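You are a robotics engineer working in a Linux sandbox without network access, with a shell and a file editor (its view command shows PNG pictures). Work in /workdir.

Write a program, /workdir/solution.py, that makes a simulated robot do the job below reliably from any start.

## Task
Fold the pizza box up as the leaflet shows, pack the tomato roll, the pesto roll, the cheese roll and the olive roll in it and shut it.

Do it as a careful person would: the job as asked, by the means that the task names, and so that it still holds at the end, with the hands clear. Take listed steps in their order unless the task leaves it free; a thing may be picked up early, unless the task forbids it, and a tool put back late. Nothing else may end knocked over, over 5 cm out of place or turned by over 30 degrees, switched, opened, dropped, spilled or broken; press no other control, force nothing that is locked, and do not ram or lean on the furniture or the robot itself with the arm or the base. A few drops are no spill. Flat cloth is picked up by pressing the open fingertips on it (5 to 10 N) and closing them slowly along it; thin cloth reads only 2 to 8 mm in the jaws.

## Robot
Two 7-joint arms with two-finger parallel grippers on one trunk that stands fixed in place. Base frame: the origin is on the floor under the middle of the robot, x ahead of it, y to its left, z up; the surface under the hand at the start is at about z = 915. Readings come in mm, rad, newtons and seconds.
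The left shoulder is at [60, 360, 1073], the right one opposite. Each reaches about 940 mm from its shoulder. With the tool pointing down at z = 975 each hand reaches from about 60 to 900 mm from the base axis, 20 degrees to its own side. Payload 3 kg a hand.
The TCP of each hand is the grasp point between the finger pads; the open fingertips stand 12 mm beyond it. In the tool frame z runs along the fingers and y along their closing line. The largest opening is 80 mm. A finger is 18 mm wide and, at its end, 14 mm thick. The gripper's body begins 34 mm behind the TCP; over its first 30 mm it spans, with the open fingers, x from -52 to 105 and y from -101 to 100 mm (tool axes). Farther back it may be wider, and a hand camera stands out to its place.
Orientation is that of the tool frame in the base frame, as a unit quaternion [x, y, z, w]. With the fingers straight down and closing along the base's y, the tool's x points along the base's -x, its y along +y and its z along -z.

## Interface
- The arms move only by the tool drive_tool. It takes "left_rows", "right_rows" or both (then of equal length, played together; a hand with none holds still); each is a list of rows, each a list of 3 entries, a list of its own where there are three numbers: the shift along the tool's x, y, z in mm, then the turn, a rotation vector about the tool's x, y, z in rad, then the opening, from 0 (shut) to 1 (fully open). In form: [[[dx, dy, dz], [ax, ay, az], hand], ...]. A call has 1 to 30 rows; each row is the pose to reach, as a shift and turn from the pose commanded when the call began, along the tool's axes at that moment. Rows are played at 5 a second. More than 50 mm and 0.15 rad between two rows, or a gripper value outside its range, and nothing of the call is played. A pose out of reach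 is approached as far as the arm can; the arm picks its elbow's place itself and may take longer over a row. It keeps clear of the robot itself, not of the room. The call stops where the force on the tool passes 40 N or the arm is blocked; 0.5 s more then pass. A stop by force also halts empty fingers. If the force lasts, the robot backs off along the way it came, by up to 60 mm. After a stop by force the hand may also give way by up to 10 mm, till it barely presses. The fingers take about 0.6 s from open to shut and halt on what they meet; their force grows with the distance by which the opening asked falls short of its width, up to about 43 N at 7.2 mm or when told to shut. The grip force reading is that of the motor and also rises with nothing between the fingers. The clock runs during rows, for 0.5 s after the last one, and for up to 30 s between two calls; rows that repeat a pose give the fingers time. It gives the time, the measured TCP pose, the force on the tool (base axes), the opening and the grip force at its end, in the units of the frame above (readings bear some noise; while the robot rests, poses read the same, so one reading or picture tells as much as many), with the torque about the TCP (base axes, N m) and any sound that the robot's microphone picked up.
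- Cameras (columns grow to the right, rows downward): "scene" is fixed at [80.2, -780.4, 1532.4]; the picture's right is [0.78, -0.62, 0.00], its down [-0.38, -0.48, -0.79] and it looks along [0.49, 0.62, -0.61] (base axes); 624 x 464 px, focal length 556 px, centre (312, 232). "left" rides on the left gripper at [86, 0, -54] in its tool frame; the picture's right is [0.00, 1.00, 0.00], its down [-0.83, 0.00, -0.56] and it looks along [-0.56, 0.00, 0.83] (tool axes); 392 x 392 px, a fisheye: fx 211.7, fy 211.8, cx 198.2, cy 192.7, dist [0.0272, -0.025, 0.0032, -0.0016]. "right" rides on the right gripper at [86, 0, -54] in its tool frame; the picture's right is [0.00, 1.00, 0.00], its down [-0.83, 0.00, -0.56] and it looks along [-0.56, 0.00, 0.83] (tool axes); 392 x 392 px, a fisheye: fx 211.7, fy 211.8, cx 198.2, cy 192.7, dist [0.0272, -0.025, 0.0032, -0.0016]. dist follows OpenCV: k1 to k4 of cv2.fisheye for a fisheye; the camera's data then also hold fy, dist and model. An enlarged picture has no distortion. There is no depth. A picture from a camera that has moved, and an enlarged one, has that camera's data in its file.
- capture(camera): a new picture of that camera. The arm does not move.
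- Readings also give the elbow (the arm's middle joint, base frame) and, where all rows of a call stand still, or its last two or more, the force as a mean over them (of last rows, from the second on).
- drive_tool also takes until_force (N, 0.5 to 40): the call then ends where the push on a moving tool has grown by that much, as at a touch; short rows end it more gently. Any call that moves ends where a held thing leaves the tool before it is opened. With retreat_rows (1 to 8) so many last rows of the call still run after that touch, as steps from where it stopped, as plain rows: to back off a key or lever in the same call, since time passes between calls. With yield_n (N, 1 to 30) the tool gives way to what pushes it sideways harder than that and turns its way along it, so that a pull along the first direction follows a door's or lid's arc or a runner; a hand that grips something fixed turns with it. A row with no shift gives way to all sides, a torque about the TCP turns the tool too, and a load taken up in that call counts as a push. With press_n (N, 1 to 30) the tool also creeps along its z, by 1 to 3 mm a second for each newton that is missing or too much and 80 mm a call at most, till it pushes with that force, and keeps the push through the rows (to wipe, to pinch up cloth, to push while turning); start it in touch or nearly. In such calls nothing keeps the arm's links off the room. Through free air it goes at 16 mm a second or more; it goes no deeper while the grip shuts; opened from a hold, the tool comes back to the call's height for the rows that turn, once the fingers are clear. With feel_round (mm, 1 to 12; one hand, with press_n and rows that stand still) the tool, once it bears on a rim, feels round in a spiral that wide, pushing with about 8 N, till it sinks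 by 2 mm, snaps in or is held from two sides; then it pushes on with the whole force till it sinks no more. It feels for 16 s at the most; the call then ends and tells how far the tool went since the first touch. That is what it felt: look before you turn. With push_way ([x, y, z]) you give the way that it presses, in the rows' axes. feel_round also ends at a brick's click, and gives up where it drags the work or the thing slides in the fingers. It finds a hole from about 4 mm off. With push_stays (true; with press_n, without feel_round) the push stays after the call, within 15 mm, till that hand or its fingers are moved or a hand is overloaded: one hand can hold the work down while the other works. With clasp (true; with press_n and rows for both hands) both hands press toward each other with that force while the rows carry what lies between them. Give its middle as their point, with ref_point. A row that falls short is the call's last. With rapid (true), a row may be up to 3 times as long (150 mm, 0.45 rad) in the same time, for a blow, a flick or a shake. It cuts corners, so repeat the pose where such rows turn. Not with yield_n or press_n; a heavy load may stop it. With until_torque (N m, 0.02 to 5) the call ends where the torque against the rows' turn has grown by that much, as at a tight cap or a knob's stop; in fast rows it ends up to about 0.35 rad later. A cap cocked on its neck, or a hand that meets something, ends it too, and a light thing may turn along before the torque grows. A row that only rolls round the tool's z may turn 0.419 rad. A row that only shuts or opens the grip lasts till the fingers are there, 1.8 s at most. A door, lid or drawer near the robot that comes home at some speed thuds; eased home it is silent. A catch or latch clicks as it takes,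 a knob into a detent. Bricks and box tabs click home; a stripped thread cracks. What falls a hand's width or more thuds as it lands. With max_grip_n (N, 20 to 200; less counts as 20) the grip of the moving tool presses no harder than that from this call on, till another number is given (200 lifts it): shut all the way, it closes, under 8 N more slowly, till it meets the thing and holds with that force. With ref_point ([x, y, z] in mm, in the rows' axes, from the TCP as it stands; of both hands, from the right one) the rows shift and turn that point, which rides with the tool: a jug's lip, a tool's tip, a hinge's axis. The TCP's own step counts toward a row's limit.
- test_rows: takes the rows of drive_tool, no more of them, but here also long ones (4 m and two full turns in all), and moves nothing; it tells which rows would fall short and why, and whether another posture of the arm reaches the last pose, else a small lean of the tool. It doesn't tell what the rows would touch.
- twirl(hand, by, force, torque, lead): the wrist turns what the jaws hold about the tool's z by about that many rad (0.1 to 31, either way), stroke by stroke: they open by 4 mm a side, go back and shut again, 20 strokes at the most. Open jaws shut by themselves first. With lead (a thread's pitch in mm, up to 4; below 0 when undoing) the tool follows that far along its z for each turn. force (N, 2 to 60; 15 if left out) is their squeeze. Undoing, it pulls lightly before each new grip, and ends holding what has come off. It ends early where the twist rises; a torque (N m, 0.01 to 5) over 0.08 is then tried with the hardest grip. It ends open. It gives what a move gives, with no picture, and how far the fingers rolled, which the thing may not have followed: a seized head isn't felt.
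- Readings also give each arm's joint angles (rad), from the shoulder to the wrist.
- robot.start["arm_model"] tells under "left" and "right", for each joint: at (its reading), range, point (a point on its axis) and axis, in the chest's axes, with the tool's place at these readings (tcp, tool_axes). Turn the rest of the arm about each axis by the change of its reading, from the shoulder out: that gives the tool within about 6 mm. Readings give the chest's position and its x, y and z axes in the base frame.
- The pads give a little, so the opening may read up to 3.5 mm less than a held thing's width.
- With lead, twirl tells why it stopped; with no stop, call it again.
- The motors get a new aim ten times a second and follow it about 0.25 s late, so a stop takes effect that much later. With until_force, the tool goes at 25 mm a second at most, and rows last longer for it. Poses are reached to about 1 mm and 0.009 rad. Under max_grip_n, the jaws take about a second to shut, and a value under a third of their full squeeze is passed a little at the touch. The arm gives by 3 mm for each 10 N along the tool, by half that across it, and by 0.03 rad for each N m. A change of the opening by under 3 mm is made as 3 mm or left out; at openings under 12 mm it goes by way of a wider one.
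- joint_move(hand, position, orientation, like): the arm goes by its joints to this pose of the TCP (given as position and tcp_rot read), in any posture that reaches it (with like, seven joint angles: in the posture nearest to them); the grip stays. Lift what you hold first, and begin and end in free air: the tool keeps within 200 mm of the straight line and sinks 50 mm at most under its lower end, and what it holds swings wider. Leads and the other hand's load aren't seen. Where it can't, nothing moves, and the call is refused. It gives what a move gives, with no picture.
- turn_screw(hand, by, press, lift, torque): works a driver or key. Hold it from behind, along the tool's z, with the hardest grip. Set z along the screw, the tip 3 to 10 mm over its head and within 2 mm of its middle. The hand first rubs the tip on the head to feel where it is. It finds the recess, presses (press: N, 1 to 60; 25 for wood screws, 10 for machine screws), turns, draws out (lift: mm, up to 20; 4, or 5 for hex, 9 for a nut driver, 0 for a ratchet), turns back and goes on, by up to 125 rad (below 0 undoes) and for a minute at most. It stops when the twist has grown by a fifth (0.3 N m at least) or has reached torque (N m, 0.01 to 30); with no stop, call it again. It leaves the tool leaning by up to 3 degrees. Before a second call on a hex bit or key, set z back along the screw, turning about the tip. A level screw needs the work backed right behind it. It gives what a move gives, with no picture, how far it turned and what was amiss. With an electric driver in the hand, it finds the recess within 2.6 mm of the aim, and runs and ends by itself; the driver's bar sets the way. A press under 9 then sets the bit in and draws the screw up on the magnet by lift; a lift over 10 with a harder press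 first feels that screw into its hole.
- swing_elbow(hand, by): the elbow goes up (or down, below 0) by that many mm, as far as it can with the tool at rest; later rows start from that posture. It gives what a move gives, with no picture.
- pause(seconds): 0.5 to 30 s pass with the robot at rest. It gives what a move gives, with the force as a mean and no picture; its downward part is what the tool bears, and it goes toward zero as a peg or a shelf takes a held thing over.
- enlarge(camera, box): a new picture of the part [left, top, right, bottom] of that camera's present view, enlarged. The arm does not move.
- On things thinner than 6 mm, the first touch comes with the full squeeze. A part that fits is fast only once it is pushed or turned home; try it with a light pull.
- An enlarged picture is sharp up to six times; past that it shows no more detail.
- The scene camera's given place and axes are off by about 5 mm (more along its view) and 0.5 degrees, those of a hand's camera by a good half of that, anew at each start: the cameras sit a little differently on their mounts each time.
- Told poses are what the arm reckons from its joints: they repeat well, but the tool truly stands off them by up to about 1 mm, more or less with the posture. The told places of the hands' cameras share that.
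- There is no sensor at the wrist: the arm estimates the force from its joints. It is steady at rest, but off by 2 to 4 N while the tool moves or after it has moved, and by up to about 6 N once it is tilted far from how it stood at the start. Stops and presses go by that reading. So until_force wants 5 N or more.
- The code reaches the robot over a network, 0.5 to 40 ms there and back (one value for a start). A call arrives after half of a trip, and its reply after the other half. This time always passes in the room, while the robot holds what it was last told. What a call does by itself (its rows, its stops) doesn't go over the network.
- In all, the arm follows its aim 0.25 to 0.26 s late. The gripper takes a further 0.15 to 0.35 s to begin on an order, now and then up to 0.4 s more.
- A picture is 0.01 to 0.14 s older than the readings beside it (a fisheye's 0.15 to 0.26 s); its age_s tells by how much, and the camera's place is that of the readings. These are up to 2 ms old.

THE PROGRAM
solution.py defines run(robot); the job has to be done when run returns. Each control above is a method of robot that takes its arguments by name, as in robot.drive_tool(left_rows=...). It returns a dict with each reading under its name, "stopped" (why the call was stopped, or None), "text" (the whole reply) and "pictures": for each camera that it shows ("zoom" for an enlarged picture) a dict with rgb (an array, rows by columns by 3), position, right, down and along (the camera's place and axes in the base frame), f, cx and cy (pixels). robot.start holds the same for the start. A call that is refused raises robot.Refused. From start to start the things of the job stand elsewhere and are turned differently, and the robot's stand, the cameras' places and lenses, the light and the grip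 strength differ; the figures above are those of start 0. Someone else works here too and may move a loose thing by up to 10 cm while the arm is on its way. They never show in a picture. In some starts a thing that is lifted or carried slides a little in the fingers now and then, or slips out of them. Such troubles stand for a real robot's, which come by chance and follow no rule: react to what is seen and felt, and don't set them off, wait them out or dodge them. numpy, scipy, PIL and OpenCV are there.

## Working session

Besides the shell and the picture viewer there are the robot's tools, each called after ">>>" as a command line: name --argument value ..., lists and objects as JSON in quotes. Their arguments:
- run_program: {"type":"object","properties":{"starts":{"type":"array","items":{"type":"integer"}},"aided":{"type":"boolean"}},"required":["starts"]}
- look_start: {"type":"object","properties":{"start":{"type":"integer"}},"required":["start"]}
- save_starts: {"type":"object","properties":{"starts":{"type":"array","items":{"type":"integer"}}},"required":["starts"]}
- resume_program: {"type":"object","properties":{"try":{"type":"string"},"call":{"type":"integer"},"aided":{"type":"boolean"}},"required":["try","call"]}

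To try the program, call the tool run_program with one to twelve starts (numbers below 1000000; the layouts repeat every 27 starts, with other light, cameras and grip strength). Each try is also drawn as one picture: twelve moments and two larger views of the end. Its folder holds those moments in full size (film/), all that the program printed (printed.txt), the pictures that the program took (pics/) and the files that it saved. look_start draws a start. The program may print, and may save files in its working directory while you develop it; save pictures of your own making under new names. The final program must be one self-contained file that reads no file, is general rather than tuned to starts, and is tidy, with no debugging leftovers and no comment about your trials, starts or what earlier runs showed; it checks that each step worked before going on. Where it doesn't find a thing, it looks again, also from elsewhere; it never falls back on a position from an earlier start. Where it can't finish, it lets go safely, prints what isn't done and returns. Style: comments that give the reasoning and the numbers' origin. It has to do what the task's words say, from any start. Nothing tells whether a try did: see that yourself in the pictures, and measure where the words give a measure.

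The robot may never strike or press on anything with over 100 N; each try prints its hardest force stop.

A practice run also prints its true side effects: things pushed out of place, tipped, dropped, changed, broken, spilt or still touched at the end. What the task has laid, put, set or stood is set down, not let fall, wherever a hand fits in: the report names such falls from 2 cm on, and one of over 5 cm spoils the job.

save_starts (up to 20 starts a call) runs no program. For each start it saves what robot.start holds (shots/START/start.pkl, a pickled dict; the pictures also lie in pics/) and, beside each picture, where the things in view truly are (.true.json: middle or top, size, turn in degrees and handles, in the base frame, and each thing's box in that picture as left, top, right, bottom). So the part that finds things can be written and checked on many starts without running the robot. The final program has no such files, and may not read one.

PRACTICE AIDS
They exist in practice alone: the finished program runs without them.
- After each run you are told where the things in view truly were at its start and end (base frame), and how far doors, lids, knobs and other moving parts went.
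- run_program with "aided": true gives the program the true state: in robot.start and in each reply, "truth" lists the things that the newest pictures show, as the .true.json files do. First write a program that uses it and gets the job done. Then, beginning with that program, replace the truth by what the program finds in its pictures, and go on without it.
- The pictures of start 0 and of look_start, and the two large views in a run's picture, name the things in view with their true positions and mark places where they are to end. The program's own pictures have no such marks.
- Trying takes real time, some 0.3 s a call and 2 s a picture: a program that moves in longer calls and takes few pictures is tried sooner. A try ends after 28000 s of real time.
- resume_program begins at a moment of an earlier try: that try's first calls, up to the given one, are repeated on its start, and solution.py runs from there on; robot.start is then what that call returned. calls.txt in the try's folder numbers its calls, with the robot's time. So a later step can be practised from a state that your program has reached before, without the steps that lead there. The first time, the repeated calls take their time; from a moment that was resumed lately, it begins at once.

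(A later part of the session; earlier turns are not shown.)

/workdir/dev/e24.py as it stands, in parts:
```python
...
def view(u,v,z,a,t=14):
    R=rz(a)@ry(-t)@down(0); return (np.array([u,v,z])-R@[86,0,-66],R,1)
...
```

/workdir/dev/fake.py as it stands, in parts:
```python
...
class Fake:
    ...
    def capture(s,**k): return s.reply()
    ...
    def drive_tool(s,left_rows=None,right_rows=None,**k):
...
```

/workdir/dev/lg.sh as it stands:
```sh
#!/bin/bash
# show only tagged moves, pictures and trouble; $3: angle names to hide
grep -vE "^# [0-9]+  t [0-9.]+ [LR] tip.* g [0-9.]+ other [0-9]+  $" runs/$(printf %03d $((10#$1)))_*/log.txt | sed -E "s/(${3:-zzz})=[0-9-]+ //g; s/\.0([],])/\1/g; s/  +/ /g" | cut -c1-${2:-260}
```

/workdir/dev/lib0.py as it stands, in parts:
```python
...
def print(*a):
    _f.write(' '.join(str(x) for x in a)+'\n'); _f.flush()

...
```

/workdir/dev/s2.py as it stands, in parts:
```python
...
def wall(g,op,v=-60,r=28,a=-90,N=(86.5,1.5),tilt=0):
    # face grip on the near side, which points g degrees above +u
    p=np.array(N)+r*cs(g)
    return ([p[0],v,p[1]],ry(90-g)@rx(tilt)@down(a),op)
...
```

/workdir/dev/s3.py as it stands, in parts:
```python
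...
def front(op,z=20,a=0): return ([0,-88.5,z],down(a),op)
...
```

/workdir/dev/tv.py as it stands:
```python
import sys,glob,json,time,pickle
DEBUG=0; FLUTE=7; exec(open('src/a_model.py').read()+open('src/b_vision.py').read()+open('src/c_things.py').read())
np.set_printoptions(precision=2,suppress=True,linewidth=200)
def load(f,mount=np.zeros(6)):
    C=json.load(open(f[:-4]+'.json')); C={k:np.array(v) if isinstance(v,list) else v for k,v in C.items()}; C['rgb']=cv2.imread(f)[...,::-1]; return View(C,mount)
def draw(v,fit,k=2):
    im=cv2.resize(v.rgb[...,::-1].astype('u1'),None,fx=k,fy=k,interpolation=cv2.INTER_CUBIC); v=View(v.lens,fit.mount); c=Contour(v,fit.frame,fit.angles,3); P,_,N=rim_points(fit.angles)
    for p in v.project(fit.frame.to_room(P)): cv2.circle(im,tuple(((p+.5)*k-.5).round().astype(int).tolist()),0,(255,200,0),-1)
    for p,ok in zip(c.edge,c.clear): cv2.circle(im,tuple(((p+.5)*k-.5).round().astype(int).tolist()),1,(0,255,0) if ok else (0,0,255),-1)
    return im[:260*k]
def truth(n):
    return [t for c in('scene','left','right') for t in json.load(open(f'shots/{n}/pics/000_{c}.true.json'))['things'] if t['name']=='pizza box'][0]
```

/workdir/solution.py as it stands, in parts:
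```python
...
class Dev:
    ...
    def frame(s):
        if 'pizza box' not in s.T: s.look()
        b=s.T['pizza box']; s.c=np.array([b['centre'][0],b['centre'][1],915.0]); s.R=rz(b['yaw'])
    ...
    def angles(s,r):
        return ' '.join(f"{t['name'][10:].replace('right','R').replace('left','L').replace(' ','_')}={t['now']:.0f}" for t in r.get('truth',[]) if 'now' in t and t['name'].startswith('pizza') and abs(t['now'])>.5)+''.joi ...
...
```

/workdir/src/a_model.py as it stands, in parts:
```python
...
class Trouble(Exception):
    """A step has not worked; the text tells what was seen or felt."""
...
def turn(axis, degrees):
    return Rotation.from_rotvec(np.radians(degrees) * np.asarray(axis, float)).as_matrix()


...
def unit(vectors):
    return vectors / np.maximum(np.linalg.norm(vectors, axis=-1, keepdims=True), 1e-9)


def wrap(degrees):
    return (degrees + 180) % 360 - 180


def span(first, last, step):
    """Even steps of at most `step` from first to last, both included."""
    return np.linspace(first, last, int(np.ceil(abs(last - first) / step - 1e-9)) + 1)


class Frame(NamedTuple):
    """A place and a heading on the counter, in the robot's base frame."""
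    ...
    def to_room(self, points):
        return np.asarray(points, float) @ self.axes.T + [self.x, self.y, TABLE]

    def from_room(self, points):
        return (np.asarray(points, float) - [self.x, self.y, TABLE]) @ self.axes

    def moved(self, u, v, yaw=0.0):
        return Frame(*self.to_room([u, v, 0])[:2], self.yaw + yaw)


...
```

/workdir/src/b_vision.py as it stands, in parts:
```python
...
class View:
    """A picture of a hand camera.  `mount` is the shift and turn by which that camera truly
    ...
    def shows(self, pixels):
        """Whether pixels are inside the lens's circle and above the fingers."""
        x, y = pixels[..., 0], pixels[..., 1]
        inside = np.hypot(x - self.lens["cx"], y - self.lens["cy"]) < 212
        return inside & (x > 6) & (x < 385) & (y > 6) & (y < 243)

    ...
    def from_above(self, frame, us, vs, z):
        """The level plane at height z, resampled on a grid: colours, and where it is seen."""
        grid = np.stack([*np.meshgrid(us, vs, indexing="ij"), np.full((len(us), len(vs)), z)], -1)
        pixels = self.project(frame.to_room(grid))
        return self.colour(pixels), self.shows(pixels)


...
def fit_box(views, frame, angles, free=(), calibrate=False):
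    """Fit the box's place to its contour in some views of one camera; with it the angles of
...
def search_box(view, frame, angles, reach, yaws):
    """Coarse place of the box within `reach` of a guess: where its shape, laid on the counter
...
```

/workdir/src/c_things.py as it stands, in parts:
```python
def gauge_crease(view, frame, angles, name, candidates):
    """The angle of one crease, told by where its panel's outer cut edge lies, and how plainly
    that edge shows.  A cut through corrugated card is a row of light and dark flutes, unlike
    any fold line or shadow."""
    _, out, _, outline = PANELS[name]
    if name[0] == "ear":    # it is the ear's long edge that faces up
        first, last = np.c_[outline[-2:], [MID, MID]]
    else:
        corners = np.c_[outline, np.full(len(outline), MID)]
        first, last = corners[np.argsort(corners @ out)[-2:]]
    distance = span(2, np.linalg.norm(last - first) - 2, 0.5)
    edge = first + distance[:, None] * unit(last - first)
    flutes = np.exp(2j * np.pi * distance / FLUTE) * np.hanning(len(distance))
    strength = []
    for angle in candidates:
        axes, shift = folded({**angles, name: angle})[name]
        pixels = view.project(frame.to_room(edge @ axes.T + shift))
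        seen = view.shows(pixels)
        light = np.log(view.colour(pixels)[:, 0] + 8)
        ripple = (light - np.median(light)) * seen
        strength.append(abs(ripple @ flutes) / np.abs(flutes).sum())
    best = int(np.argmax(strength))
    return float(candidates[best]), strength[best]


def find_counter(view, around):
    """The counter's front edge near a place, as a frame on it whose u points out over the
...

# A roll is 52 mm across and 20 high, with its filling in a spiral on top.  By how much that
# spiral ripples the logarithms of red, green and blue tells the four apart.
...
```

```bash
cd /workdir; python3 - <<'E'
s=open('src/c_things.py').read()
s=s[:s.index('# A roll is 52')]
s=s.replace('def gauge_crease(','FLUTE = 8.0    # pitch of the corrugation\n\n\ndef gauge_crease(')
s+='''def free_run(view, counter, start, way):
    """How far along the counter's edge, from v = start, the 23 cm behind that edge are bare
    wood: the v of the first thing in the way, or of the end of what the view shows."""
    vs = start + way * np.arange(0, 260, 4.0)
    rgb, seen = view.from_above(counter, np.arange(-230, -14, 4.0), vs, 0.0)
    foreign = (view.hue(cv2.blur(rgb, (3, 3)))[..., 1] > -0.42) & seen
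    blocked = cv2.erode(foreign.astype(np.uint8), np.ones((3, 3))).any(0) | (seen.mean(0) < 0.5)
    return vs[blocked.argmax() if blocked.any() else -1] - 4 * way


class Roll(NamedTuple):
    place: np.ndarray    # x, y in the robot's base frame
    hue: np.ndarray      # of its top, filling and dough together
    light: float
    contrast: float


def find_rolls(view, around, reach):
    """The rolls within `reach` of a place (x, y), the plainest first.  A roll is a disc of
    52 mm whose dough is both brighter and more orange than tin, wood or card all round it."""
    grid = np.arange(-reach - 34, reach + 35.0)
    rgb, seen = view.from_above(Frame(*around[:2], 0), grid, grid, 21.0)    # its shoulder's height
    dough = 2 * np.log(rgb[..., 0] + 8) - np.log(rgb[..., 2] + 8)
    x, y = np.mgrid[-34:35, -34:35]
    radius, sector = np.hypot(x, y), np.floor(np.arctan2(y, x) / (np.pi / 4)) % 8

    def mean(image, region):
        return cv2.filter2D(image.astype(np.float32), -1, (region / region.sum()).astype(np.float32))

    inside, outside = (radius > 17) & (radius < 25), (radius > 27) & (radius < 33)
    steps = np.sort([mean(dough, inside & (sector == k)) - mean(dough, outside & (sector == k))
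                     for k in range(8)], axis=0)
    top = mean(rgb, radius < 18)
    hue = view.hue(top)
    plausible = ((steps[1] > 0.15) & (mean(seen, radius < 27) > 0.97)
                 & (np.abs(hue - (-0.45, -0.95)) < (0.35, 0.45)).all(-1))
    contrast = steps.mean(0) * plausible
    rolls = []
    while contrast.max() > 0.4:
        i, j = np.unravel_index(contrast.argmax(), contrast.shape)
        rolls.append(Roll(np.array(around[:2]) + [grid[i], grid[j]], hue[i, j], top[i, j, 0],
                          contrast[i, j]))
        contrast[np.hypot(*np.meshgrid(grid - grid[i], grid - grid[j], indexing="ij")) < 44] = 0
    return rolls


'''
open('src/c_things.py','w').write(s)
E
sed -i 's/DEBUG=0; FLUTE=7; //' dev/tv.py
cat > dev/t3.py <<'E'
exec(open('dev/tv.py').read())
def show(v,T,c=(600,100)):
    for r in find_rolls(v,c,300):
        k=min(T,key=lambda k:np.linalg.norm(r.place-T[k])); print(k,r.place-T[k],r.hue,int(r.light),round(float(r.contrast),2),end=' | ')
    print()
for n in range(14):
    T={t['name'][:3]:t['centre'][:2] for c in('scene','left') for t in json.load(open(f'shots/{n}/pics/000_{c}.true.json'))['things'] if 'roll' in t['name']}; print(n,end=' '); show(load(f'shots/{n}/pics/000_left.png'),T)
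T={'tom':(579,-160),'pes':(513,-161),'che':(578,-94),'oli':(513,-93),'Tom':(637,67),'Pes':(634,151),'Che':(553,64),'Oli':(550,147)}
for f in '270','331','285','314','298': print(f,end=' '); show(load(f'runs/043_start0/pics/{f}_left.png'),T,(560,0))
for n,xe in (3,385),(6,285),(7,535),(12,535):
    C=Frame(xe,0,180); print(n,[round(free_run(load(f),C,590,1)) for f in sorted(glob.glob(f'runs/044_start{n}/pics/*right.png'))[1:]],[round(free_run(load(f),C,{3:10,6:10,7:-115,12:80}[n],-1)) for f in sorted(glob.glob(f'runs/044_start{n}/pics/*left.png'))])
E
python3 dev/t3.py | sed 's/\.  */ /g; s/0\././g'
```

```text
0 oli [-3 3.] [-.38 -.8 ] 132 1.83 | che [-4 2.] [-.36 -1.1 ] 179 1.77 | pes [-4 2.] [-.31 -.89] 126 1.64 | tom [-3 1.] [-.53 -.81] 141 1.58 | tom [69 22.] [-.51 -1.09] 83 .5 | 
1 che [ 0 -4.] [-.34 -1.12] 170 1.64 | oli [-2 .] [-.37 -.8 ] 121 1.46 | tom [-2 -3.] [-.56 -.8 ] 119 1.25 | pes [-5 .] [-.34 -.87] 108 1.17 | 
2 che [-2 -2.] [-.38 -1.1 ] 174 1.75 | oli [-4 -1.] [-.38 -.73] 129 1.75 | tom [-2 -2.] [-.55 -.76] 138 1.56 | pes [-2 -2.] [-.3  -.87] 122 1.5 | che [ 28 -69.] [-.54 -1.06] 114 .55 | 
3 tom [-5 -1.] [-.55 -.78] 135 2.21 | che [-5 .] [-.39 -1.07] 163 2.04 | pes [-4 .] [-.33 -.82] 118 2.01 | oli [-4 .] [-.4  -.76] 117 1.74 | tom [-86 -3.] [-.47 -.89] 98 .6 | che [71 11.] [-.5  -1.15] 79 .43 | 
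4 che [-3 -4.] [-.29 -1.13] 200 2.17 | oli [-3 -4.] [-.29 -.75] 155 2.07 | tom [-3 -4.] [-.46 -.81] 169 2.03 | pes [-3 -4.] [-.21 -.9 ] 148 1.92 | pes [70 4.] [-.49 -1.11] 102 .49 | che [ 29 -71.] [-.48 -1.02] 124 .4 | 
5 tom [-1 -4.] [-.48 -.85] 138 1.43 | che [-1 -5.] [-.39 -1.16] 138 1.39 | pes [-13 1.] [-.29 -.86] 132 1.28 | oli [-1 -7.] [-.41 -.82] 95 1.07 | 
6 pes [-2 -2.] [-.29 -.89] 121 1.92 | oli [-2 -1.] [-.35 -.78] 124 1.79 | pes [ 138 -125.] [-.32 -.5 ] 138 .47 | 
7 tom [-1 .] [-.51 -.84] 151 1.58 | pes [-8 .] [-.25 -.87] 145 1.53 | che [-1 -1.] [-.32 -1.14] 174 1.49 | oli [-3 -2.] [-.37 -.81] 113 1.29 | pes [-39 -69.] [-.47 -1.04] 113 .41 | 
8 che [1 3.] [-.37 -1.12] 154 1.84 | oli [0 2.] [-.37 -.81] 116 1.7 | tom [1 3.] [-.54 -.8 ] 109 1.46 | pes [0 2.] [-.33 -.9 ] 100 1.38 | tom [-31 -61.] [-.54 -1.17] 83 .6 | oli [-80 -25.] [-.54 -.86] 108 .51 | oli [-77 26.] [-.55 -.96] 111 .49 | 
9 pes [-2 1.] [-.28 -.87] 117 2.06 | tom [-3 .] [-.55 -.83] 136 1.87 | che [-1 -1.] [-.4  -1.15] 150 1.8 | oli [0 .] [-.37 -.74] 121 1.74 | pes [-67 -48.] [-.53 -.9 ] 126 .64 | 
10 che [1 1.] [-.37 -1.11] 194 1.79 | tom [0 1.] [-.55 -.78] 156 1.59 | oli [-2 1.] [-.44 -.8 ] 116 1.39 | pes [0 1.] [-.37 -.84] 108 1.23 | tom [  0 -63.] [-.57 -1.1 ] 126 .63 | 
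11 che [ 0 -3.] [-.3  -1.12] 212 1.88 | oli [ 0 -3.] [-.34 -.82] 156 1.76 | tom [ 3 -5.] [-.48 -.83] 181 1.54 | pes [ 2 -4.] [-.28 -.91] 150 1.49 | che [-65 44.] [-.41 -.67] 158 .62 | pes [74 -6.] [-.56 -1.18] 92 .45 | 
12 che [ 3 -6.] [-.33 -1.08] 168 1.64 | tom [ 3 -9.] [-.52 -.76] 128 1.43 | oli [-7 -2.] [-.35 -.73] 124 1.2 | pes [  5 -11.] [-.32 -.82] 101 1.18 | tom [  6 -72.] [-.53 -1.06] 100 .62 | 
13 che [-7 4.] [-.41 -1.16] 124 1.94 | oli [-9 5.] [-.41 -.8 ] 86 1.89 | tom [-7 3.] [-.57 -.84] 82 1.55 | pes [-8 3.] [-.35 -.95] 69 1.52 | oli [-84 -23.] [-.52 -.85] 88 .5 | che [-83 5.] [-.54 -.96] 76 .44 | 
270 Che [-2 1.] [-.37 -1.17] 166 2.5 | Oli [-2 2.] [-.37 -.82] 122 2.15 | Che [ 22 -66.] [-.49 -1.13] 58 .41 | 
331 oli [-1 2.] [-.4  -.72] 94 1.2 | pes [-2 2.] [-.28 -.86] 106 1.08 | tom [-1 .] [-.52 -.77] 132 1.04 | pes [-70 -6.] [-.36 -.51] 104 .79 | oli [-70 -25.] [-.37 -.54] 91 .43 | 
285 tom [-3 1.] [-.51 -.76] 121 .89 | 
314 che [0 .] [-.37 -1.14] 165 1.27 | pes [-1 1.] [-.25 -.8 ] 131 1.25 | 
298 pes [-1 2.] [-.29 -.83] 104 1.18 | oli [-66 8.] [-.4  -.57] 96 .68 | 
3 [614, 586, 586, 666, 670, 666] [-18, -22, -26]
6 [654, 586, 586, 670, 670, 674] [14, -86, -82]
7 [586, 586, 586, 586, 586, 586, 586] [-131, -127]
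12 [690, 662, 586, 690, 690, 690, 586] [36, 32]
```

```bash
cd /workdir; python3 - <<'E'
s=open('src/c_things.py').read()
s=s.replace('''class Roll(NamedTuple):
    place: np.ndarray    # x, y in the robot's base frame
    hue: np.ndarray      # of its top, filling and dough together
    light: float
    contrast: float
''','''# Hue of each roll's top, filling and dough together, in the order that the task lists them.
FILLINGS = {"tomato": (-0.52, -0.80), "pesto": (-0.30, -0.87),
            "cheese": (-0.36, -1.13), "olive": (-0.38, -0.78)}


class Roll(NamedTuple):
    place: np.ndarray    # x, y in the robot's base frame
    hue: np.ndarray
''')
s=s.replace('''    top = mean(rgb, radius < 18)
    hue = view.hue(top)
    plausible = ((steps[1] > 0.15) & (mean(seen, radius < 27) > 0.97)
                 & (np.abs(hue - (-0.45, -0.95)) < (0.35, 0.45)).all(-1))
    contrast = steps.mean(0) * plausible
''','''    hue = view.hue(mean(rgb, radius < 18))
    odd = np.min([np.linalg.norm(hue - known, axis=-1) for known in FILLINGS.values()], axis=0)
    contrast = steps.mean(0) * (steps[1] > 0.15) * (odd < 0.17) * (mean(seen, radius < 27) > 0.97)
''').replace('contrast.max() > 0.4:','contrast.max() > 0.7:').replace('''hue[i, j], top[i, j, 0],
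                          contrast[i, j]))''','hue[i, j]))')
open('src/c_things.py','w').write(s)
E
cat > src/d_arms.py <<'E'
# ---------------------------------------------------------------------------------- arms

BEYOND = 12.0    # the fingertips end this far beyond the TCP
FINGER = 15.0    # a fingertip's thickness, pad and backing
HALF = 9.0       # half a fingertip's width
OPEN = 80.0
SHOULDERS = {"left": np.array([60, 360, 1073]), "right": np.array([60, -360, 1073])}
CAMERA = np.array([86, 0, -54 - BEYOND])    # from the fingertips, in the tool's axes
# The wrist's centre lies 207 mm behind the TCP and 88 mm off the tool's axis (arm model).  The
# elbow is straight when it is 717 mm from the shoulder and folded shut at 200 mm.
STRETCH = (228, 700)


class Pose(NamedTuple):
    """A hand's pose: the point between its fingertips' ends, its axes and its opening in mm."""
    tip: np.ndarray
    axes: np.ndarray
    gap: float

    def shifted(self, u=0.0, v=0.0, z=0.0):
        return self._replace(tip=np.add(self.tip, [u, v, z]))

    def opened(self, gap):
        return self._replace(gap=gap)

    def turned(self, axis, degrees, about):
        rotation = turn(axis, degrees)
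        return Pose(about + rotation @ np.subtract(self.tip, about), rotation @ self.axes, self.gap)


def down(heading=0.0):
    """Fingers straight down.  At heading 0 they close along v, with the camera on the u side."""
    return turn(Z, heading) @ np.diag([1.0, -1.0, -1.0])


def stretch(hand, frame, pose):
    """Distance from the shoulder to the wrist's centre."""
    along = frame.axes @ pose.axes[:, 2]
    to_shoulder = SHOULDERS[hand] - frame.to_room(pose.tip) + (207 + BEYOND) * along
    axial = to_shoulder @ along
    return np.hypot(axial, np.linalg.norm(to_shoulder - axial * along) - 88)


def strain(hand, frame, poses):
    """By how many mm the worst of these poses is too far from the shoulder, or too near."""
    reaches = [stretch(hand, frame, pose) for pose in poses]
    return max([0] + [max(STRETCH[0] - reach, reach - STRETCH[1]) for reach in reaches])


class Arms:
    """Plays lists of poses, given in some frame, as the relative rows that drive_tool takes."""

    def __init__(self, robot):
        self.robot, self.reading, self.aim = robot, robot.start, {}
        for hand in SHOULDERS:
            self.aim[hand] = self.measured(hand, min(OPEN, self.width(hand)))

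    def width(self, hand):
        return self.reading[hand + "_gripper_width"]

    def measured(self, hand, gap):
        axes = Rotation.from_quat(self.reading[hand + "_tcp_rot"]).as_matrix()
        return Pose(self.reading[hand + "_position"] + BEYOND * axes[:, 2], axes, gap)

    def resync(self, hand):
        """A stop or a press shifts the robot's own aim; at rest and unloaded it can be read."""
        self.aim[hand] = self.measured(hand, self.aim[hand].gap)

    def pose(self, hand, frame):
        tip, axes, gap = self.aim[hand]
        return Pose(frame.from_room(tip), frame.axes.T @ axes, gap)

    def path(self, hand, frame, poses, step, swing):
        """Poses in the room, at most `step` mm and `swing` rad apart."""
        path = [self.aim[hand]]
        for pose in poses:
            start, end = path[-1], Pose(frame.to_room(pose.tip), frame.axes @ pose.axes, pose.gap)
            rotation = Rotation.from_matrix(start.axes.T @ end.axes).as_rotvec()
            rows = max(np.linalg.norm(end.tip - start.tip) / step, np.linalg.norm(rotation) / swing)
            for part in span(0, 1, 1 / max(1, rows))[1:]:
                axes = start.axes @ Rotation.from_rotvec(part * rotation).as_matrix()
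                path.append(Pose(start.tip + part * (end.tip - start.tip), axes, end.gap))
        return path[1:]

    def row(self, hand, pose):
        tip, axes, _ = self.aim[hand]
        shift = pose.tip - tip - BEYOND * (pose.axes[:, 2] - axes[:, 2])
        return [(axes.T @ shift).tolist(),
                Rotation.from_matrix(axes.T @ pose.axes).as_rotvec().tolist(),
                float(np.clip(pose.gap / OPEN, 0, 1))]

    def move(self, frame, step=40, swing=0.13, hold=0, may_stop=False, **orders):
        """Take the `left` and `right` hands through their poses, then rest for `hold` rows.
        Other orders go to drive_tool.  Returns why it stopped early, if it `may_stop`."""
        paths = {hand: self.path(hand, frame, orders.pop(hand), step, swing)
                 for hand in SHOULDERS if hand in orders}
        length = max(map(len, paths.values())) + hold
        for first in range(0, length, 30):
            rows = range(first, min(first + 30, length))
            parts = {hand: [path[min(i, len(path) - 1)] for i in rows]
                     for hand, path in paths.items()}
            self.reading = self.robot.drive_tool(
                **{hand + "_rows": [self.row(hand, pose) for pose in part]
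                   for hand, part in parts.items()}, **orders)
            self.aim.update({hand: part[-1] for hand, part in parts.items()})
            stop = self.reading["stopped"]
            if not stop and "out of reach" in self.reading["text"]:
                stop, may_stop = "a pose was out of reach", False
            if stop:
                for hand in SHOULDERS:
                    self.resync(hand)
                if may_stop:
                    return stop
                raise Trouble(stop)
        return None


E
cat > src/e_job.py <<'E'
# ----------------------------------------------------------------------- poses at the box

NEAR_CREASE = np.array([SIDE, 0, MID])
FAR_CREASE = np.array([-SIDE, 0, MID])
FRONT_CREASE = np.array([0, -END, MID])
BACK_CREASE = np.array([0, END, MID])
BALANCE = 60.0    # v of the flat blank's centre of weight


def side_grip(hand, angle, v, slant, gap, depth=24):
    """The near side, which stands at `angle`, held by its faces `depth` mm from its crease.
    The slant, in the side's own plane, keeps the wrist away from the other hand."""
    u, z = NEAR_CREASE[::2] + depth * ray(angle)
    heading = -90 if hand == "left" else 90
    return Pose([u, v, z], turn(Y, 90 - angle) @ turn(X, slant) @ down(heading), gap)


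def far_side_push(angle):
    """Shut fingers behind the far side: first under its edge, then, from upright on, on its face."""
    out, z = NEAR_CREASE[::2] + (47.5 if angle < 90 else 36) * ray(angle) + MID * ray(angle - 90)
    return Pose([-out - HALF, -15, z - 11 * (angle < 90)], down(180), 0)


def ear_axes(s, t, angle):
    """The outer face's normal and the direction of an ear on an upright side."""
    cos, sin = ray(angle)
    return np.array([s * cos, t * sin, 0]), np.array([-s * sin, t * cos, 0])


def far_ear_push(t, angle, side_angle, off=0):
    """One pad of the open hand on a far ear, low down: pushed high up, the ear would lever the
    side over and jam its own corner on the floor.  The hand turns with it up to 90 degrees."""
    height, heading = 8 + 7 * ray(min(angle, 90))[1], min(angle, 90)
    normal, along = ear_axes(FAR, t, angle)
    root = np.array([-SIDE - height / np.tan(np.radians(side_angle)), t * EAR, height])
    pad = root + 36 * along + (MID + HALF * ray(angle - heading)[1] + off) * normal
    closing = ear_axes(FAR, t, heading)[0]
    lean = turn(np.cross(Z, closing), 9 * (1 - heading / 90))
    return Pose(pad - OPEN / 2 * lean @ closing, lean @ down(90 - t * heading), OPEN)


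def near_ear_push(t, angle, side_angle, off=0):
    """The same for a near ear, by the edge of the shut fingers, which leaves the holding hand room."""
    heading = min(angle, 100)
    normal, along = ear_axes(NEAR, t, angle)
    root = np.array([SIDE + 30 / np.tan(np.radians(side_angle)), t * EAR,
                     12 + 7 * ray(min(angle, 90))[1]])
    tip = root + 38 * along + (MID + ray(angle - heading) @ [HALF, 18] + off) * normal
    return Pose(tip, down(t * heading) @ turn(Y, -8 * max(0, 1 - angle / 70)), 0)


def frontward(angle):
    """(v, z) direction of a panel that has been folded up from the front by `angle`."""
    return ray(angle) * [-1, 1]


def inner_wall_point(bend, distance):
    """(v, z) on the inner wall's outer face, with the front wall upright and the two creases
    above it bent by `bend` together."""
    return (FRONT_CREASE[1:] + WALL * frontward(90) + WALL_TOP * frontward(90 + bend / 2)
            + distance * frontward(90 + bend) + MID * frontward(bend))


FRONT_U = 30.0    # the left hand works the front wall this far off its middle, to spare reach


def front_finger(point, gap, behind):
    """The left hand upright, with the point `behind` the pad of its lid-side finger at (v, z)."""
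    return Pose([FRONT_U, point[0] - gap / 2 - behind, point[1]], down(), gap)


def front_grip(gap, z=20):
    """Astride the finished front wall, which is 9 mm thick."""
    return Pose([FRONT_U, -88.5, z], down(), gap)


def hook(out, crease, inner, outer):
    """The open hand astride a crease of the lid that lies `crease` mm along the way `out`.
    `inner` is where the back corner of one fingertip is, on the lid, and `outer` where the pad's
    corner of the other is, both as (out from the crease, z).  The pads stand proud of the
    fingers, so that the outer one's upper ledge can take an edge along."""
    inner, outer = np.array(inner, float), np.array(outer, float)
    across = unit(outer - inner)
    gap = np.linalg.norm(outer - inner) - FINGER
    distance, z = outer - across * gap / 2
    middle, heading = (240 * Y, -90) if out[0] else (0 * Y, 0)    # of a wing's straight part
    roll = turn(np.cross(out, Z), np.degrees(np.arctan2(across[1], across[0])))
    return Pose(middle + out * (crease + distance) + z * Z, roll @ down(heading), min(OPEN, gap))


def lid_end_hook(angle):
    """The outer pad's ledge under the flap's end, with the back wall and lid raised by `angle`."""
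    across = ray(np.interp(angle, [0, 20, 45, 97], [-19, 0, 0, -42]))
    edge = (BACK_CREASE[1:] + np.interp(angle, [45, 97], [248, 240]) * ray(angle)
            + MID * ray(angle - 90))
    outer = edge - np.interp(angle, [55, 80], [18, 0]) * across[::-1] * [-1, 1]
    return hook(Y, 0, outer - (OPEN + FINGER) * across, outer)


def edges_on(point, lean):
    """Both open fingertips side by side, with their lid-side edges (for a lean to the front)
    or their front edges (for a negative one) at (v, z)."""
    return Pose(np.r_[0, point] - np.sign(lean) * HALF * np.r_[0, ray(lean)],
                turn(X, lean) @ down(90), OPEN)


def behind_lid(angle):
    """Fingertips behind the lid's end, where it rises at `angle` in line with the back wall."""
    return edges_on(BACK_CREASE[1:] + (WALL + LID) * ray(angle) + MID * ray(angle - 90)
                    - 18 * ray(max(angle, 60)), -30)


def on_lid(wall_angle, slope, distance):
    """(v, z) on the lid's outer face; `slope` is 0 for a shut lid and 90 for an upright one."""
    return (BACK_CREASE[1:] + WALL * ray(wall_angle) + distance * frontward(slope)
            + MID * frontward(slope + 90))


def in_file(point, lean=30, behind=0):
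    """The open fingers one behind the other, leaning back, with the point `behind` the front
    finger's pad at (v, z)."""
    return Pose(np.r_[0, point + (OPEN / 2 + behind) * ray(-lean)], turn(X, -lean) @ down(), OPEN)


# ------------------------------------------------------------------------------- the job

class Job:
    def __init__(self, robot):
        self.robot, self.arms = robot, Arms(robot)
        self.mounts = {hand: np.zeros(6) for hand in SHOULDERS}
        self.box = None        # the box's frame
        self.angles = {}       # its creases, as far as they are known
        self.counter = None    # a frame on the counter's edge
        self.room = {}         # v in that frame where the free counter ends, at FRONT and BACK
        self.holder = None     # the hand that holds the box

    def move(self, **orders):
        return self.arms.move(self.box, **orders)

    def at(self, hand):
        return self.arms.pose(hand, self.box)

    # -- looking

    def picture(self, hand):
        self.arms.reading = self.robot.capture(camera=hand)
        return View(self.arms.reading["pictures"][hand], self.mounts[hand])

    def overlook(self, hand, u, v, height=270, heading=0):
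        """A pose with the camera over (u, v), from where it sees 18 degrees back and 48 ahead,
        or as near to that as the arm reaches."""
        pose = Pose(np.array([u, v, height]) - down(heading) @ CAMERA, down(heading), OPEN)
        while stretch(hand, self.box, pose) > STRETCH[1] - 5:
            pose = pose.shifted(*10 * unit(self.box.from_room(SHOULDERS[hand]) - pose.tip)[:2])
        return pose

    def look(self, hand, pose):
        """A picture from there, once the arm has settled: pictures are a quarter second old."""
        self.move(**{hand: [pose]}, hold=2)
        view = self.picture(hand)
        self.arms.resync(hand)
        return view

    def fit(self, view, free=(), anywhere=False):
        """Take the box's place from a view, if it shows it well; search if it has moved."""
        def good(fit):
            return fit.share > 0.6 and fit.doubt < 2.5

        fit = fit_box([view], self.box, self.angles, free)
        if anywhere or fit.share < 0.75:
            reach, yaws = (320, span(-176, 180, 4)) if anywhere else (120, span(-32, 32, 4))
            guess = search_box(view, self.box, self.angles, reach, yaws)
            fit = max(fit, fit_box([view], guess, self.angles, free), key=lambda f: f.share)
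        self.last_fit = fit
        if good(fit):
            self.box, self.angles = fit.frame, fit.angles
        return good(fit)

    def locate(self, hand, u, v, height=270, heading=0, free=()):
        """Find the box from above (u, v), or else from a little higher or farther out."""
        for du, dz in (0, 0), (-30, 40), (60, 20):
            view = self.look(hand, self.overlook(hand, u + du, v, height + dz, heading))
            if self.fit(view, free):
                return view
        raise Trouble("the box doesn't show in the shape and place that it should have")

    def gauge(self, view, name, first, last):
        angle, strength = gauge_crease(view, self.box, self.angles, name, span(first, last, 0.5))
        self.last_gauge = name, angle, strength
        return angle

    def calibrate(self, hand, viewpoints):
        """The camera sits some 3 mm off its told place, which is more than the folds allow.
        Views of the flat blank with the hand turned between them tell the two apart."""
        for _ in range(3):
            views = [self.locate(hand, *viewpoint) for viewpoint in viewpoints]
            fit = fit_box(views, self.box, {}, calibrate=True)
            self.last_fit = fit
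            if fit.share > 0.8 and np.all(np.abs(fit.mount) < 5 * MOUNT_ERROR):
                self.mounts[hand][:], self.box = fit.mount, fit.frame
                return views
        raise Trouble(f"the {hand} camera's views of the blank don't agree")

    def survey(self):
        """Find the blank, the counter's edge and how much of the counter is free along it."""
        self.box = Frame(*self.arms.aim["right"].tip[:2], 180).moved(-80, 0)
        pictures = self.robot.start["pictures"]
        if not any(self.fit(View(pictures[h], self.mounts[h]), anywhere=True)
                   for h in ("right", "left")):
            for u, v in (120, 0), (120, 200), (0, 100), (120, -150):
                if self.fit(self.look("right", self.overlook("right", u, v, 320)), anywhere=True):
                    break
            else:
                raise Trouble("no flat pizza box is to be seen")
        if abs(wrap(self.box.yaw - 180)) > 60:
            raise Trouble("the blank doesn't lie with its lid to the right")
        self.calibrate("right", [(70, 30, 280, -10), (0, 170, 280, 80), (90, 130, 280, 0)])
        for u in 130, 220, 310, 60:
            self.counter = find_counter(self.look("right", self.overlook("right", u, 60)), self.box)
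            if self.counter:
                return
        raise Trouble("the counter's edge isn't to be seen")

    def measure_room(self, view, way):
        start = self.counter.from_room(self.box.to_room([0, 365 if way == BACK else -207, 0]))[1]
        self.room[way] = free_run(view, self.counter, start, way)

    # -- moving the box about

    def place(self, depth, along):
        """The box square to the counter's edge, its middle `depth` behind it."""
        return self.counter.moved(-depth, along)

    def best_place(self, front, back, left=(), right=(), depths=(60, 270)):
        """Where along the counter the box has `front` and `back` mm free either side of its
        middle and the hands reach these poses; of such places, the one nearest to the present
        one that has the near wall just on the counter."""
        here = self.counter.from_room(self.box.to_room([0, 0, 0]))[1]
        first = self.room[FRONT] + front
        places = [(depth, along) for depth in span(*depths, 10)
                  for along in span(first, max(first, self.room[BACK] - back), 8)]
        return self.place(*min(places, key=lambda p: abs(p[0] - 90) + 0.7 * abs(p[1] - here) + 20 * (
            strain("left", self.place(*p), left) + strain("right", self.place(*p), right))))

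    def slide_to(self, place):
        """The holding hand slides the box there, unless that is no way at all."""
        if np.hypot(place.x - self.box.x, place.y - self.box.y) > 6:
            grip, self.box = self.at(self.holder), place
            self.move(**{self.holder: [grip]}, step=20, swing=0.05)

    def grasp(self, hand, pose, thickness):
        """Shut the fingers and check that card of that thickness is between them."""
        self.move(**{hand: [pose.opened(0)]}, hold=3)
        if not thickness - 2 < self.arms.width(hand) < thickness + 2.5:
            raise Trouble(f"the {hand} hand has shut to {self.arms.width(hand)} mm on the box")
        self.holder = hand

    def drag_blank(self, u, v):
        """Press on the base and draw it along by (u, v) in the counter's axes.  The fingers
        creep by a third, which is allowed for up to 25 mm."""
        way = self.box.axes.T @ self.counter.axes @ [u, v, 0]
        way *= 1 + min(0.4, 25 / np.linalg.norm(way))
        press = Pose(np.array([0, 20, 4]) - 0.2 * way, down(), OPEN)
        self.move(right=[press.shifted(z=50), press.shifted(z=7)], step=30)
        self.move(right=[press], step=3)
        self.move(right=[press], hold=4, press_n=10, push_stays=True)
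        self.move(right=[press.shifted(*way)], step=10, press_n=10)
        self.move(right=[press.shifted(*way).shifted(z=50)])

    def square_blank(self, skew):
        """A pressed blank won't turn, so two fingertips push back the end that is nearer the
        robot.  It then turns about a point on the other side of its centre of weight, at
        158 mm (its radius of gyration) squared over the push's arm."""
        edge, v, gap = (WING + FLAP, 240, 56) if skew < 0 else (134, -78, 66)
        pivot = np.array([0, BALANCE - 158 ** 2 / (v - BALANCE), 0])
        push = Pose([edge + HALF, v, 0.7], down(), gap)
        self.move(right=[push.shifted(10, z=60), push.shifted(10, z=10)], step=30)
        self.move(right=[push.shifted(10)], step=3)
        self.move(right=[push.turned(Z, -a, pivot) for a in span(0, skew, 2)], step=7)
        end = push.turned(Z, -skew, pivot)
        self.move(right=[end.shifted(5, z=3), end.shifted(5, z=60)], step=30)
        self.box = self.box.moved(0, pivot[1], -skew).moved(0, -pivot[1])

    def bring_to_edge(self):
        """A flat card can't be pinched off the counter, so its near side has to overhang."""
        along = self.counter.from_room(self.box.to_room([0, BALANCE, 0]))[1]
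        for _ in range(12):
            view = self.locate("right", 70, 110)
            if self.counter.from_room(view.place()[0])[0] < 5:    # else the counter's front shows
                self.counter = find_counter(view, self.box) or self.counter
            skew = wrap(self.box.yaw - self.counter.yaw)
            square = abs(skew) < 3.5
            # The crease is to be 10 mm out where the left hand grips it; a skew blank stays
            # farther in till it is turned.
            point, depth = (-65, SIDE - 10) if square else (BALANCE, SIDE - 10 + 1.2 * abs(skew))
            u, v, _ = self.counter.from_room(self.box.to_room([0, point, 0]))
            u, v = -depth - u, along + point - BALANCE - v
            if np.hypot(u, v / 2) > (6 if square else 45):
                self.drag_blank(u, v)
                self.box = Frame(*(self.box[:2] + (self.counter.axes @ [u, v, 0])[:2]), self.box.yaw)
            elif not square:
                self.square_blank(skew)
            else:
                return
        raise Trouble("the blank hasn't come to the counter's edge")

    # -- the sides and their ears

    def take_near_side(self):
        self.measure_room(self.look("right", self.overlook("right", 30, 350)), BACK)
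        views = self.calibrate("left", [(70, -90, 250, 15), (20, -170, 250, -70)])
        self.measure_room(views[0], FRONT)
        # Square to the edge, the left forearm would have to be where the trunk is.
        slant = np.clip((-60 - self.box.y) / 6, 0, 28)
        grip = side_grip("left", 0, -65, slant, 28)
        self.move(left=[Pose([180, -200, 200], side_grip("left", 45, 0, slant, 0).axes, 28),
                        grip.shifted(56)])
        self.locate("right", 70, 130)
        # The right hand holds the far side down, so that the closing fingers can't shove it.
        press = Pose([-100, 95, 6], turn(X, -18) @ down(180), 0)
        self.move(right=[Pose([-40, 110, 150], down(90), 0), press.shifted(z=50), press.shifted(z=9)])
        self.move(right=[press], step=4)
        self.move(right=[press], hold=3, press_n=12, push_stays=True)
        self.move(left=[grip], step=15)
        self.grasp("left", grip, 2 * MID)

    def start_far_side(self):
        """Lift the base to 50 degrees against the pressed far side, which then keeps about 27:
        enough for a fingertip to get under it."""
        grip = self.at("left")

        def lifted(angle, side_angle):
            return grip.turned(-Y, side_angle - angle, NEAR_CREASE).turned(-Y, angle, FAR_CREASE)

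        self.move(left=[lifted(a, a) for a in span(5, 50, 5)], step=20, hold=10)
        self.move(left=[lifted(a, max(a, 12)) for a in span(40, 0, 10)], step=30, hold=3)
        self.move(right=[self.at("right").shifted(z=55), Pose([-40, 110, 170], down(90), OPEN)])
        self.angles.update({("side", NEAR): 12, ("side", FAR): 25, ("wing", FAR): 10})
        view = self.locate("right", 20, 150, 230, 20, free=[("side", FAR)])
        self.gauge(view, ("side", FAR), 0, 50)

    def fold_far_side(self):
        """To 146 degrees, from which it springs back to a little over 80."""
        self.slide_to(self.best_place(214, 365, right=[far_ear_push(FRONT, 0, 84, 16)],
                                      depths=(40, SIDE - 10)))
        start = far_side_push(20).shifted(-10)
        self.move(right=[Pose([-60, 60, 150], down(100), 0), start.shifted(z=80)])
        self.move(right=[start], step=20)
        self.move(right=[far_side_push(a) for a in [*span(20, 60, 6), 68, 76, *span(85, 146, 9)]],
                  step=8, hold=20)
        self.move(right=[far_side_push(a) for a in (120, 100, 85, 70)]
                  + [Pose([-125, -15, 90], down(180), 0), Pose([-60, 60, 170], down(100), OPEN)],
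                  step=25)
        self.angles["side", FAR] = 82
        view = self.locate("right", -20, 110, 220, 50, free=[("side", FAR)])
        self.gauge(view, ("side", FAR), 40, 110)

    def fold_ear(self, hand, s, t):
        """To 127 degrees, from which it springs back to about 70."""
        push, side_angle = far_ear_push if s == FAR else near_ear_push, self.angles["side", s]
        start, end = push(t, 0, side_angle, off=16), push(t, 55, side_angle)
        self.move(**{hand: [start.shifted(z=90), start]})
        self.move(**{hand: [push(t, a, side_angle) for a in span(0, 127.5, 7.5)]},
                  step=14, swing=0.14, hold=12)
        self.move(**{hand: [push(t, a, side_angle) for a in span(113, 55, 14.5)]
                     + [end.shifted(z=80)]}, step=30, swing=0.14)
        self.angles["ear", s, t] = 70

    def fold_far_ears(self):
        for t in FRONT, BACK:
            self.fold_ear("right", FAR, t)
        view = self.locate("right", 0, 100, 220, 30)
        for t in FRONT, BACK:
            self.gauge(view, ("ear", FAR, t), 0, 110)

    def set_near_side(self, *angles, **orders):
        """The holding hand takes the near side through these angles."""
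        grip, now = self.at(self.holder), self.angles["side", NEAR]
        self.move(**{self.holder: [grip.turned(-Y, a - now, NEAR_CREASE) for a in angles]}, **orders)
        self.angles["side", NEAR] = angles[-1]

    def fold_near_side(self):
        self.move(right=[self.overlook("right", 30, 260, 230)])
        self.set_near_side(26, 40, 53, 66, step=25)
        self.slide_to(self.best_place(
            214, 365, left=[near_ear_push(FRONT, a, 80) for a in (0, 70, 127)],
            right=[side_grip("right", 80, 58, -25, 0), side_grip("right", 80, -45, -5, 0),
                   near_ear_push(BACK, 0, 80, 16)]))
        self.set_near_side(78, 89, 100, step=25, hold=8)
        self.set_near_side(90, 80)
        self.locate("right", 70, 170, 230)
        self.fold_ear("right", NEAR, BACK)
        view = self.locate("right", 90, 170, 220)
        self.gauge(view, ("ear", NEAR, BACK), 0, 110)

    def let_go_of_near_side(self):
        """Open wide: the side springs out by 20 degrees and would take the box along."""
        hand, self.holder = self.holder, None
        grip = self.at(hand).opened(56)
        self.move(**{hand: [grip]}, hold=3)
        self.move(**{hand: [grip.shifted(*-50 * grip.axes[:, 2])]})
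        self.angles["side", NEAR] = 60

    def hold_near_side(self, v, slant):
        """The right hand's shutting fingers stand the side up at 80 degrees again."""
        grip = side_grip("right", 80, v, slant, 56)
        self.move(right=[grip.shifted(*-60 * grip.axes[:, 2])])
        self.move(right=[grip], step=20)
        self.move(right=[grip.opened(gap) for gap in span(44, 8, 6)])
        self.grasp("right", grip, 2 * MID)
        self.angles["side", NEAR] = 80

    def look_at_front(self, free=()):
        return self.locate("left", 50, -170, 230, -30, free)

    def fold_last_ear(self):
        self.let_go_of_near_side()
        self.look_at_front([("side", NEAR)])
        self.hold_near_side(58, -25)
        self.look_at_front()
        self.fold_ear("left", NEAR, FRONT)
        view = self.look_at_front()
        for s in NEAR, FAR:
            self.gauge(view, ("ear", s, FRONT), 0, 110)

    # -- the front wall

    def start_front_wall(self):
        """Stand the box on its front wall at 55 degrees; that then keeps about 26.  The pads
        bear only 0.35 N m, so for this the side is held near the front."""
        self.move(left=[self.overlook("left", 60, -400, 300, -60)])
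        self.let_go_of_near_side()
        self.hold_near_side(-45, -5)
        grip = self.at("right")
        way = [grip.turned(X, a, FRONT_CREASE).shifted(z=min(1, a / 20)) for a in span(0, 55, 5)]
        self.move(right=way, hold=10)
        self.move(right=way[::-1], step=30)
        self.let_go_of_near_side()
        self.hold_near_side(58, -25)
        self.angles["front"] = 26
        self.look_at_front(["front"])

    def roll_over(self):
        """Raise the front wall, bend the inner wall over the ears and pinch it down."""
        self.slide_to(self.best_place(150, 365, left=[front_grip(0, 80)],
                                      right=[side_grip("right", 80, 58, -25, 0)]))
        self.look_at_front(["front"])
        gap = 50

        def raising(angle):    # steered by its end, the wall can't overshoot and sweep the ears in
            v, z = FRONT_CREASE[1:] + (WALL + WALL_TOP + INNER) * frontward(angle) - [MID, 11]
            return front_finger((v, max(z, 28)), gap, FINGER)

        def pinching(bend, distance):    # the other finger comes up to the front wall meanwhile
            v, z = inner_wall_point(bend, distance)
            return front_finger((v, z), v + END + 2 + max(0, 120 - bend) / 5, 0)

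        start = raising(self.angles["front"]).shifted(v=-14)
        self.move(left=[start.shifted(z=80), start])
        self.move(left=[raising(a) for a in span(self.angles["front"], 74, 6)], step=12)
        self.set_near_side(90)
        self.move(left=[raising(a) for a in (80, 86, 90)], step=12, hold=3)
        self.move(left=[front_finger(inner_wall_point(b, 37 + max(0, b - 60) / 3), gap, FINGER)
                        for b in span(10, 90, 10)], step=8, hold=1)
        self.roll_end(pinching)

    def roll_end(self, pinching):
        raise Trouble("todo")


E
grep -n "def main" -A12 runs/030*/solution.py | cut -c1-250; dev/lg.sh 30 230 '[RL]_[a-z_]*' | tail -22
```

```text
188:def main(robot):
189-    d=Dev(robot); d.op['right']=0; d.op['left']=0; d.c=np.array([543,-227.5,915.]); d.R=rz(180)
190-    d.zoom=lambda *a,**k: d.look('left')
191-    z=20.9
192-    d.go(left=[([0,-88.5,z-4],down(0),0)],hold=2,tag=f'down',ok=True); d.zoom()
193-    d.go(left=[([0,-88.5,z-4],down(0),.5)],hold=3,tag='open'); d.zoom(); d.go(left=[([0,-88.5,120],down(0),.5)]); d.zoom()
194-    d.go(right=[rgrip(.5,90,49)],hold=3); d.go(right=[up(rgrip(.5,90,49),100),([60,250,250],down(0),1)]); d.scene=d.look()['pictures']['scene']; Dev.zoom(d,[0,0,20],170)
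# 1 down t 167.1 L tip [ -0.4 -88.6 18.3] err [-0.4 -0.1 1.4] F [ 0.5 -1.8 2.1] w 9.0 g 43.7 other 2 
# 2 inner_wall=103 front_wall=90 wall_top=77 | box [544, -228, 917] 180.0 tilt 0
# 3 open t 169.4 L tip [ -0.4 -88.7 18.3] err [-0.4 -0.2 1.4] F [ 0.1 -1. -0.2] w 40.0 g 0.0 other 2 
# 4 inner_wall=101 front_wall=90 wall_top=78 | box [543, -227, 917] 180.0 tilt 0
# 6 wall_top=78 inner_wall=101 front_wall=90 | box [543, -227, 917] 180.0 tilt 0
# 9 wall_top=78 inner_wall=101 front_wall=90 | box [544, -227, 916] 180.0 tilt 0
# 10 wall_top=78 inner_wall=101 front_wall=90 | box [544, -227, 916] 180.0 tilt 0
```

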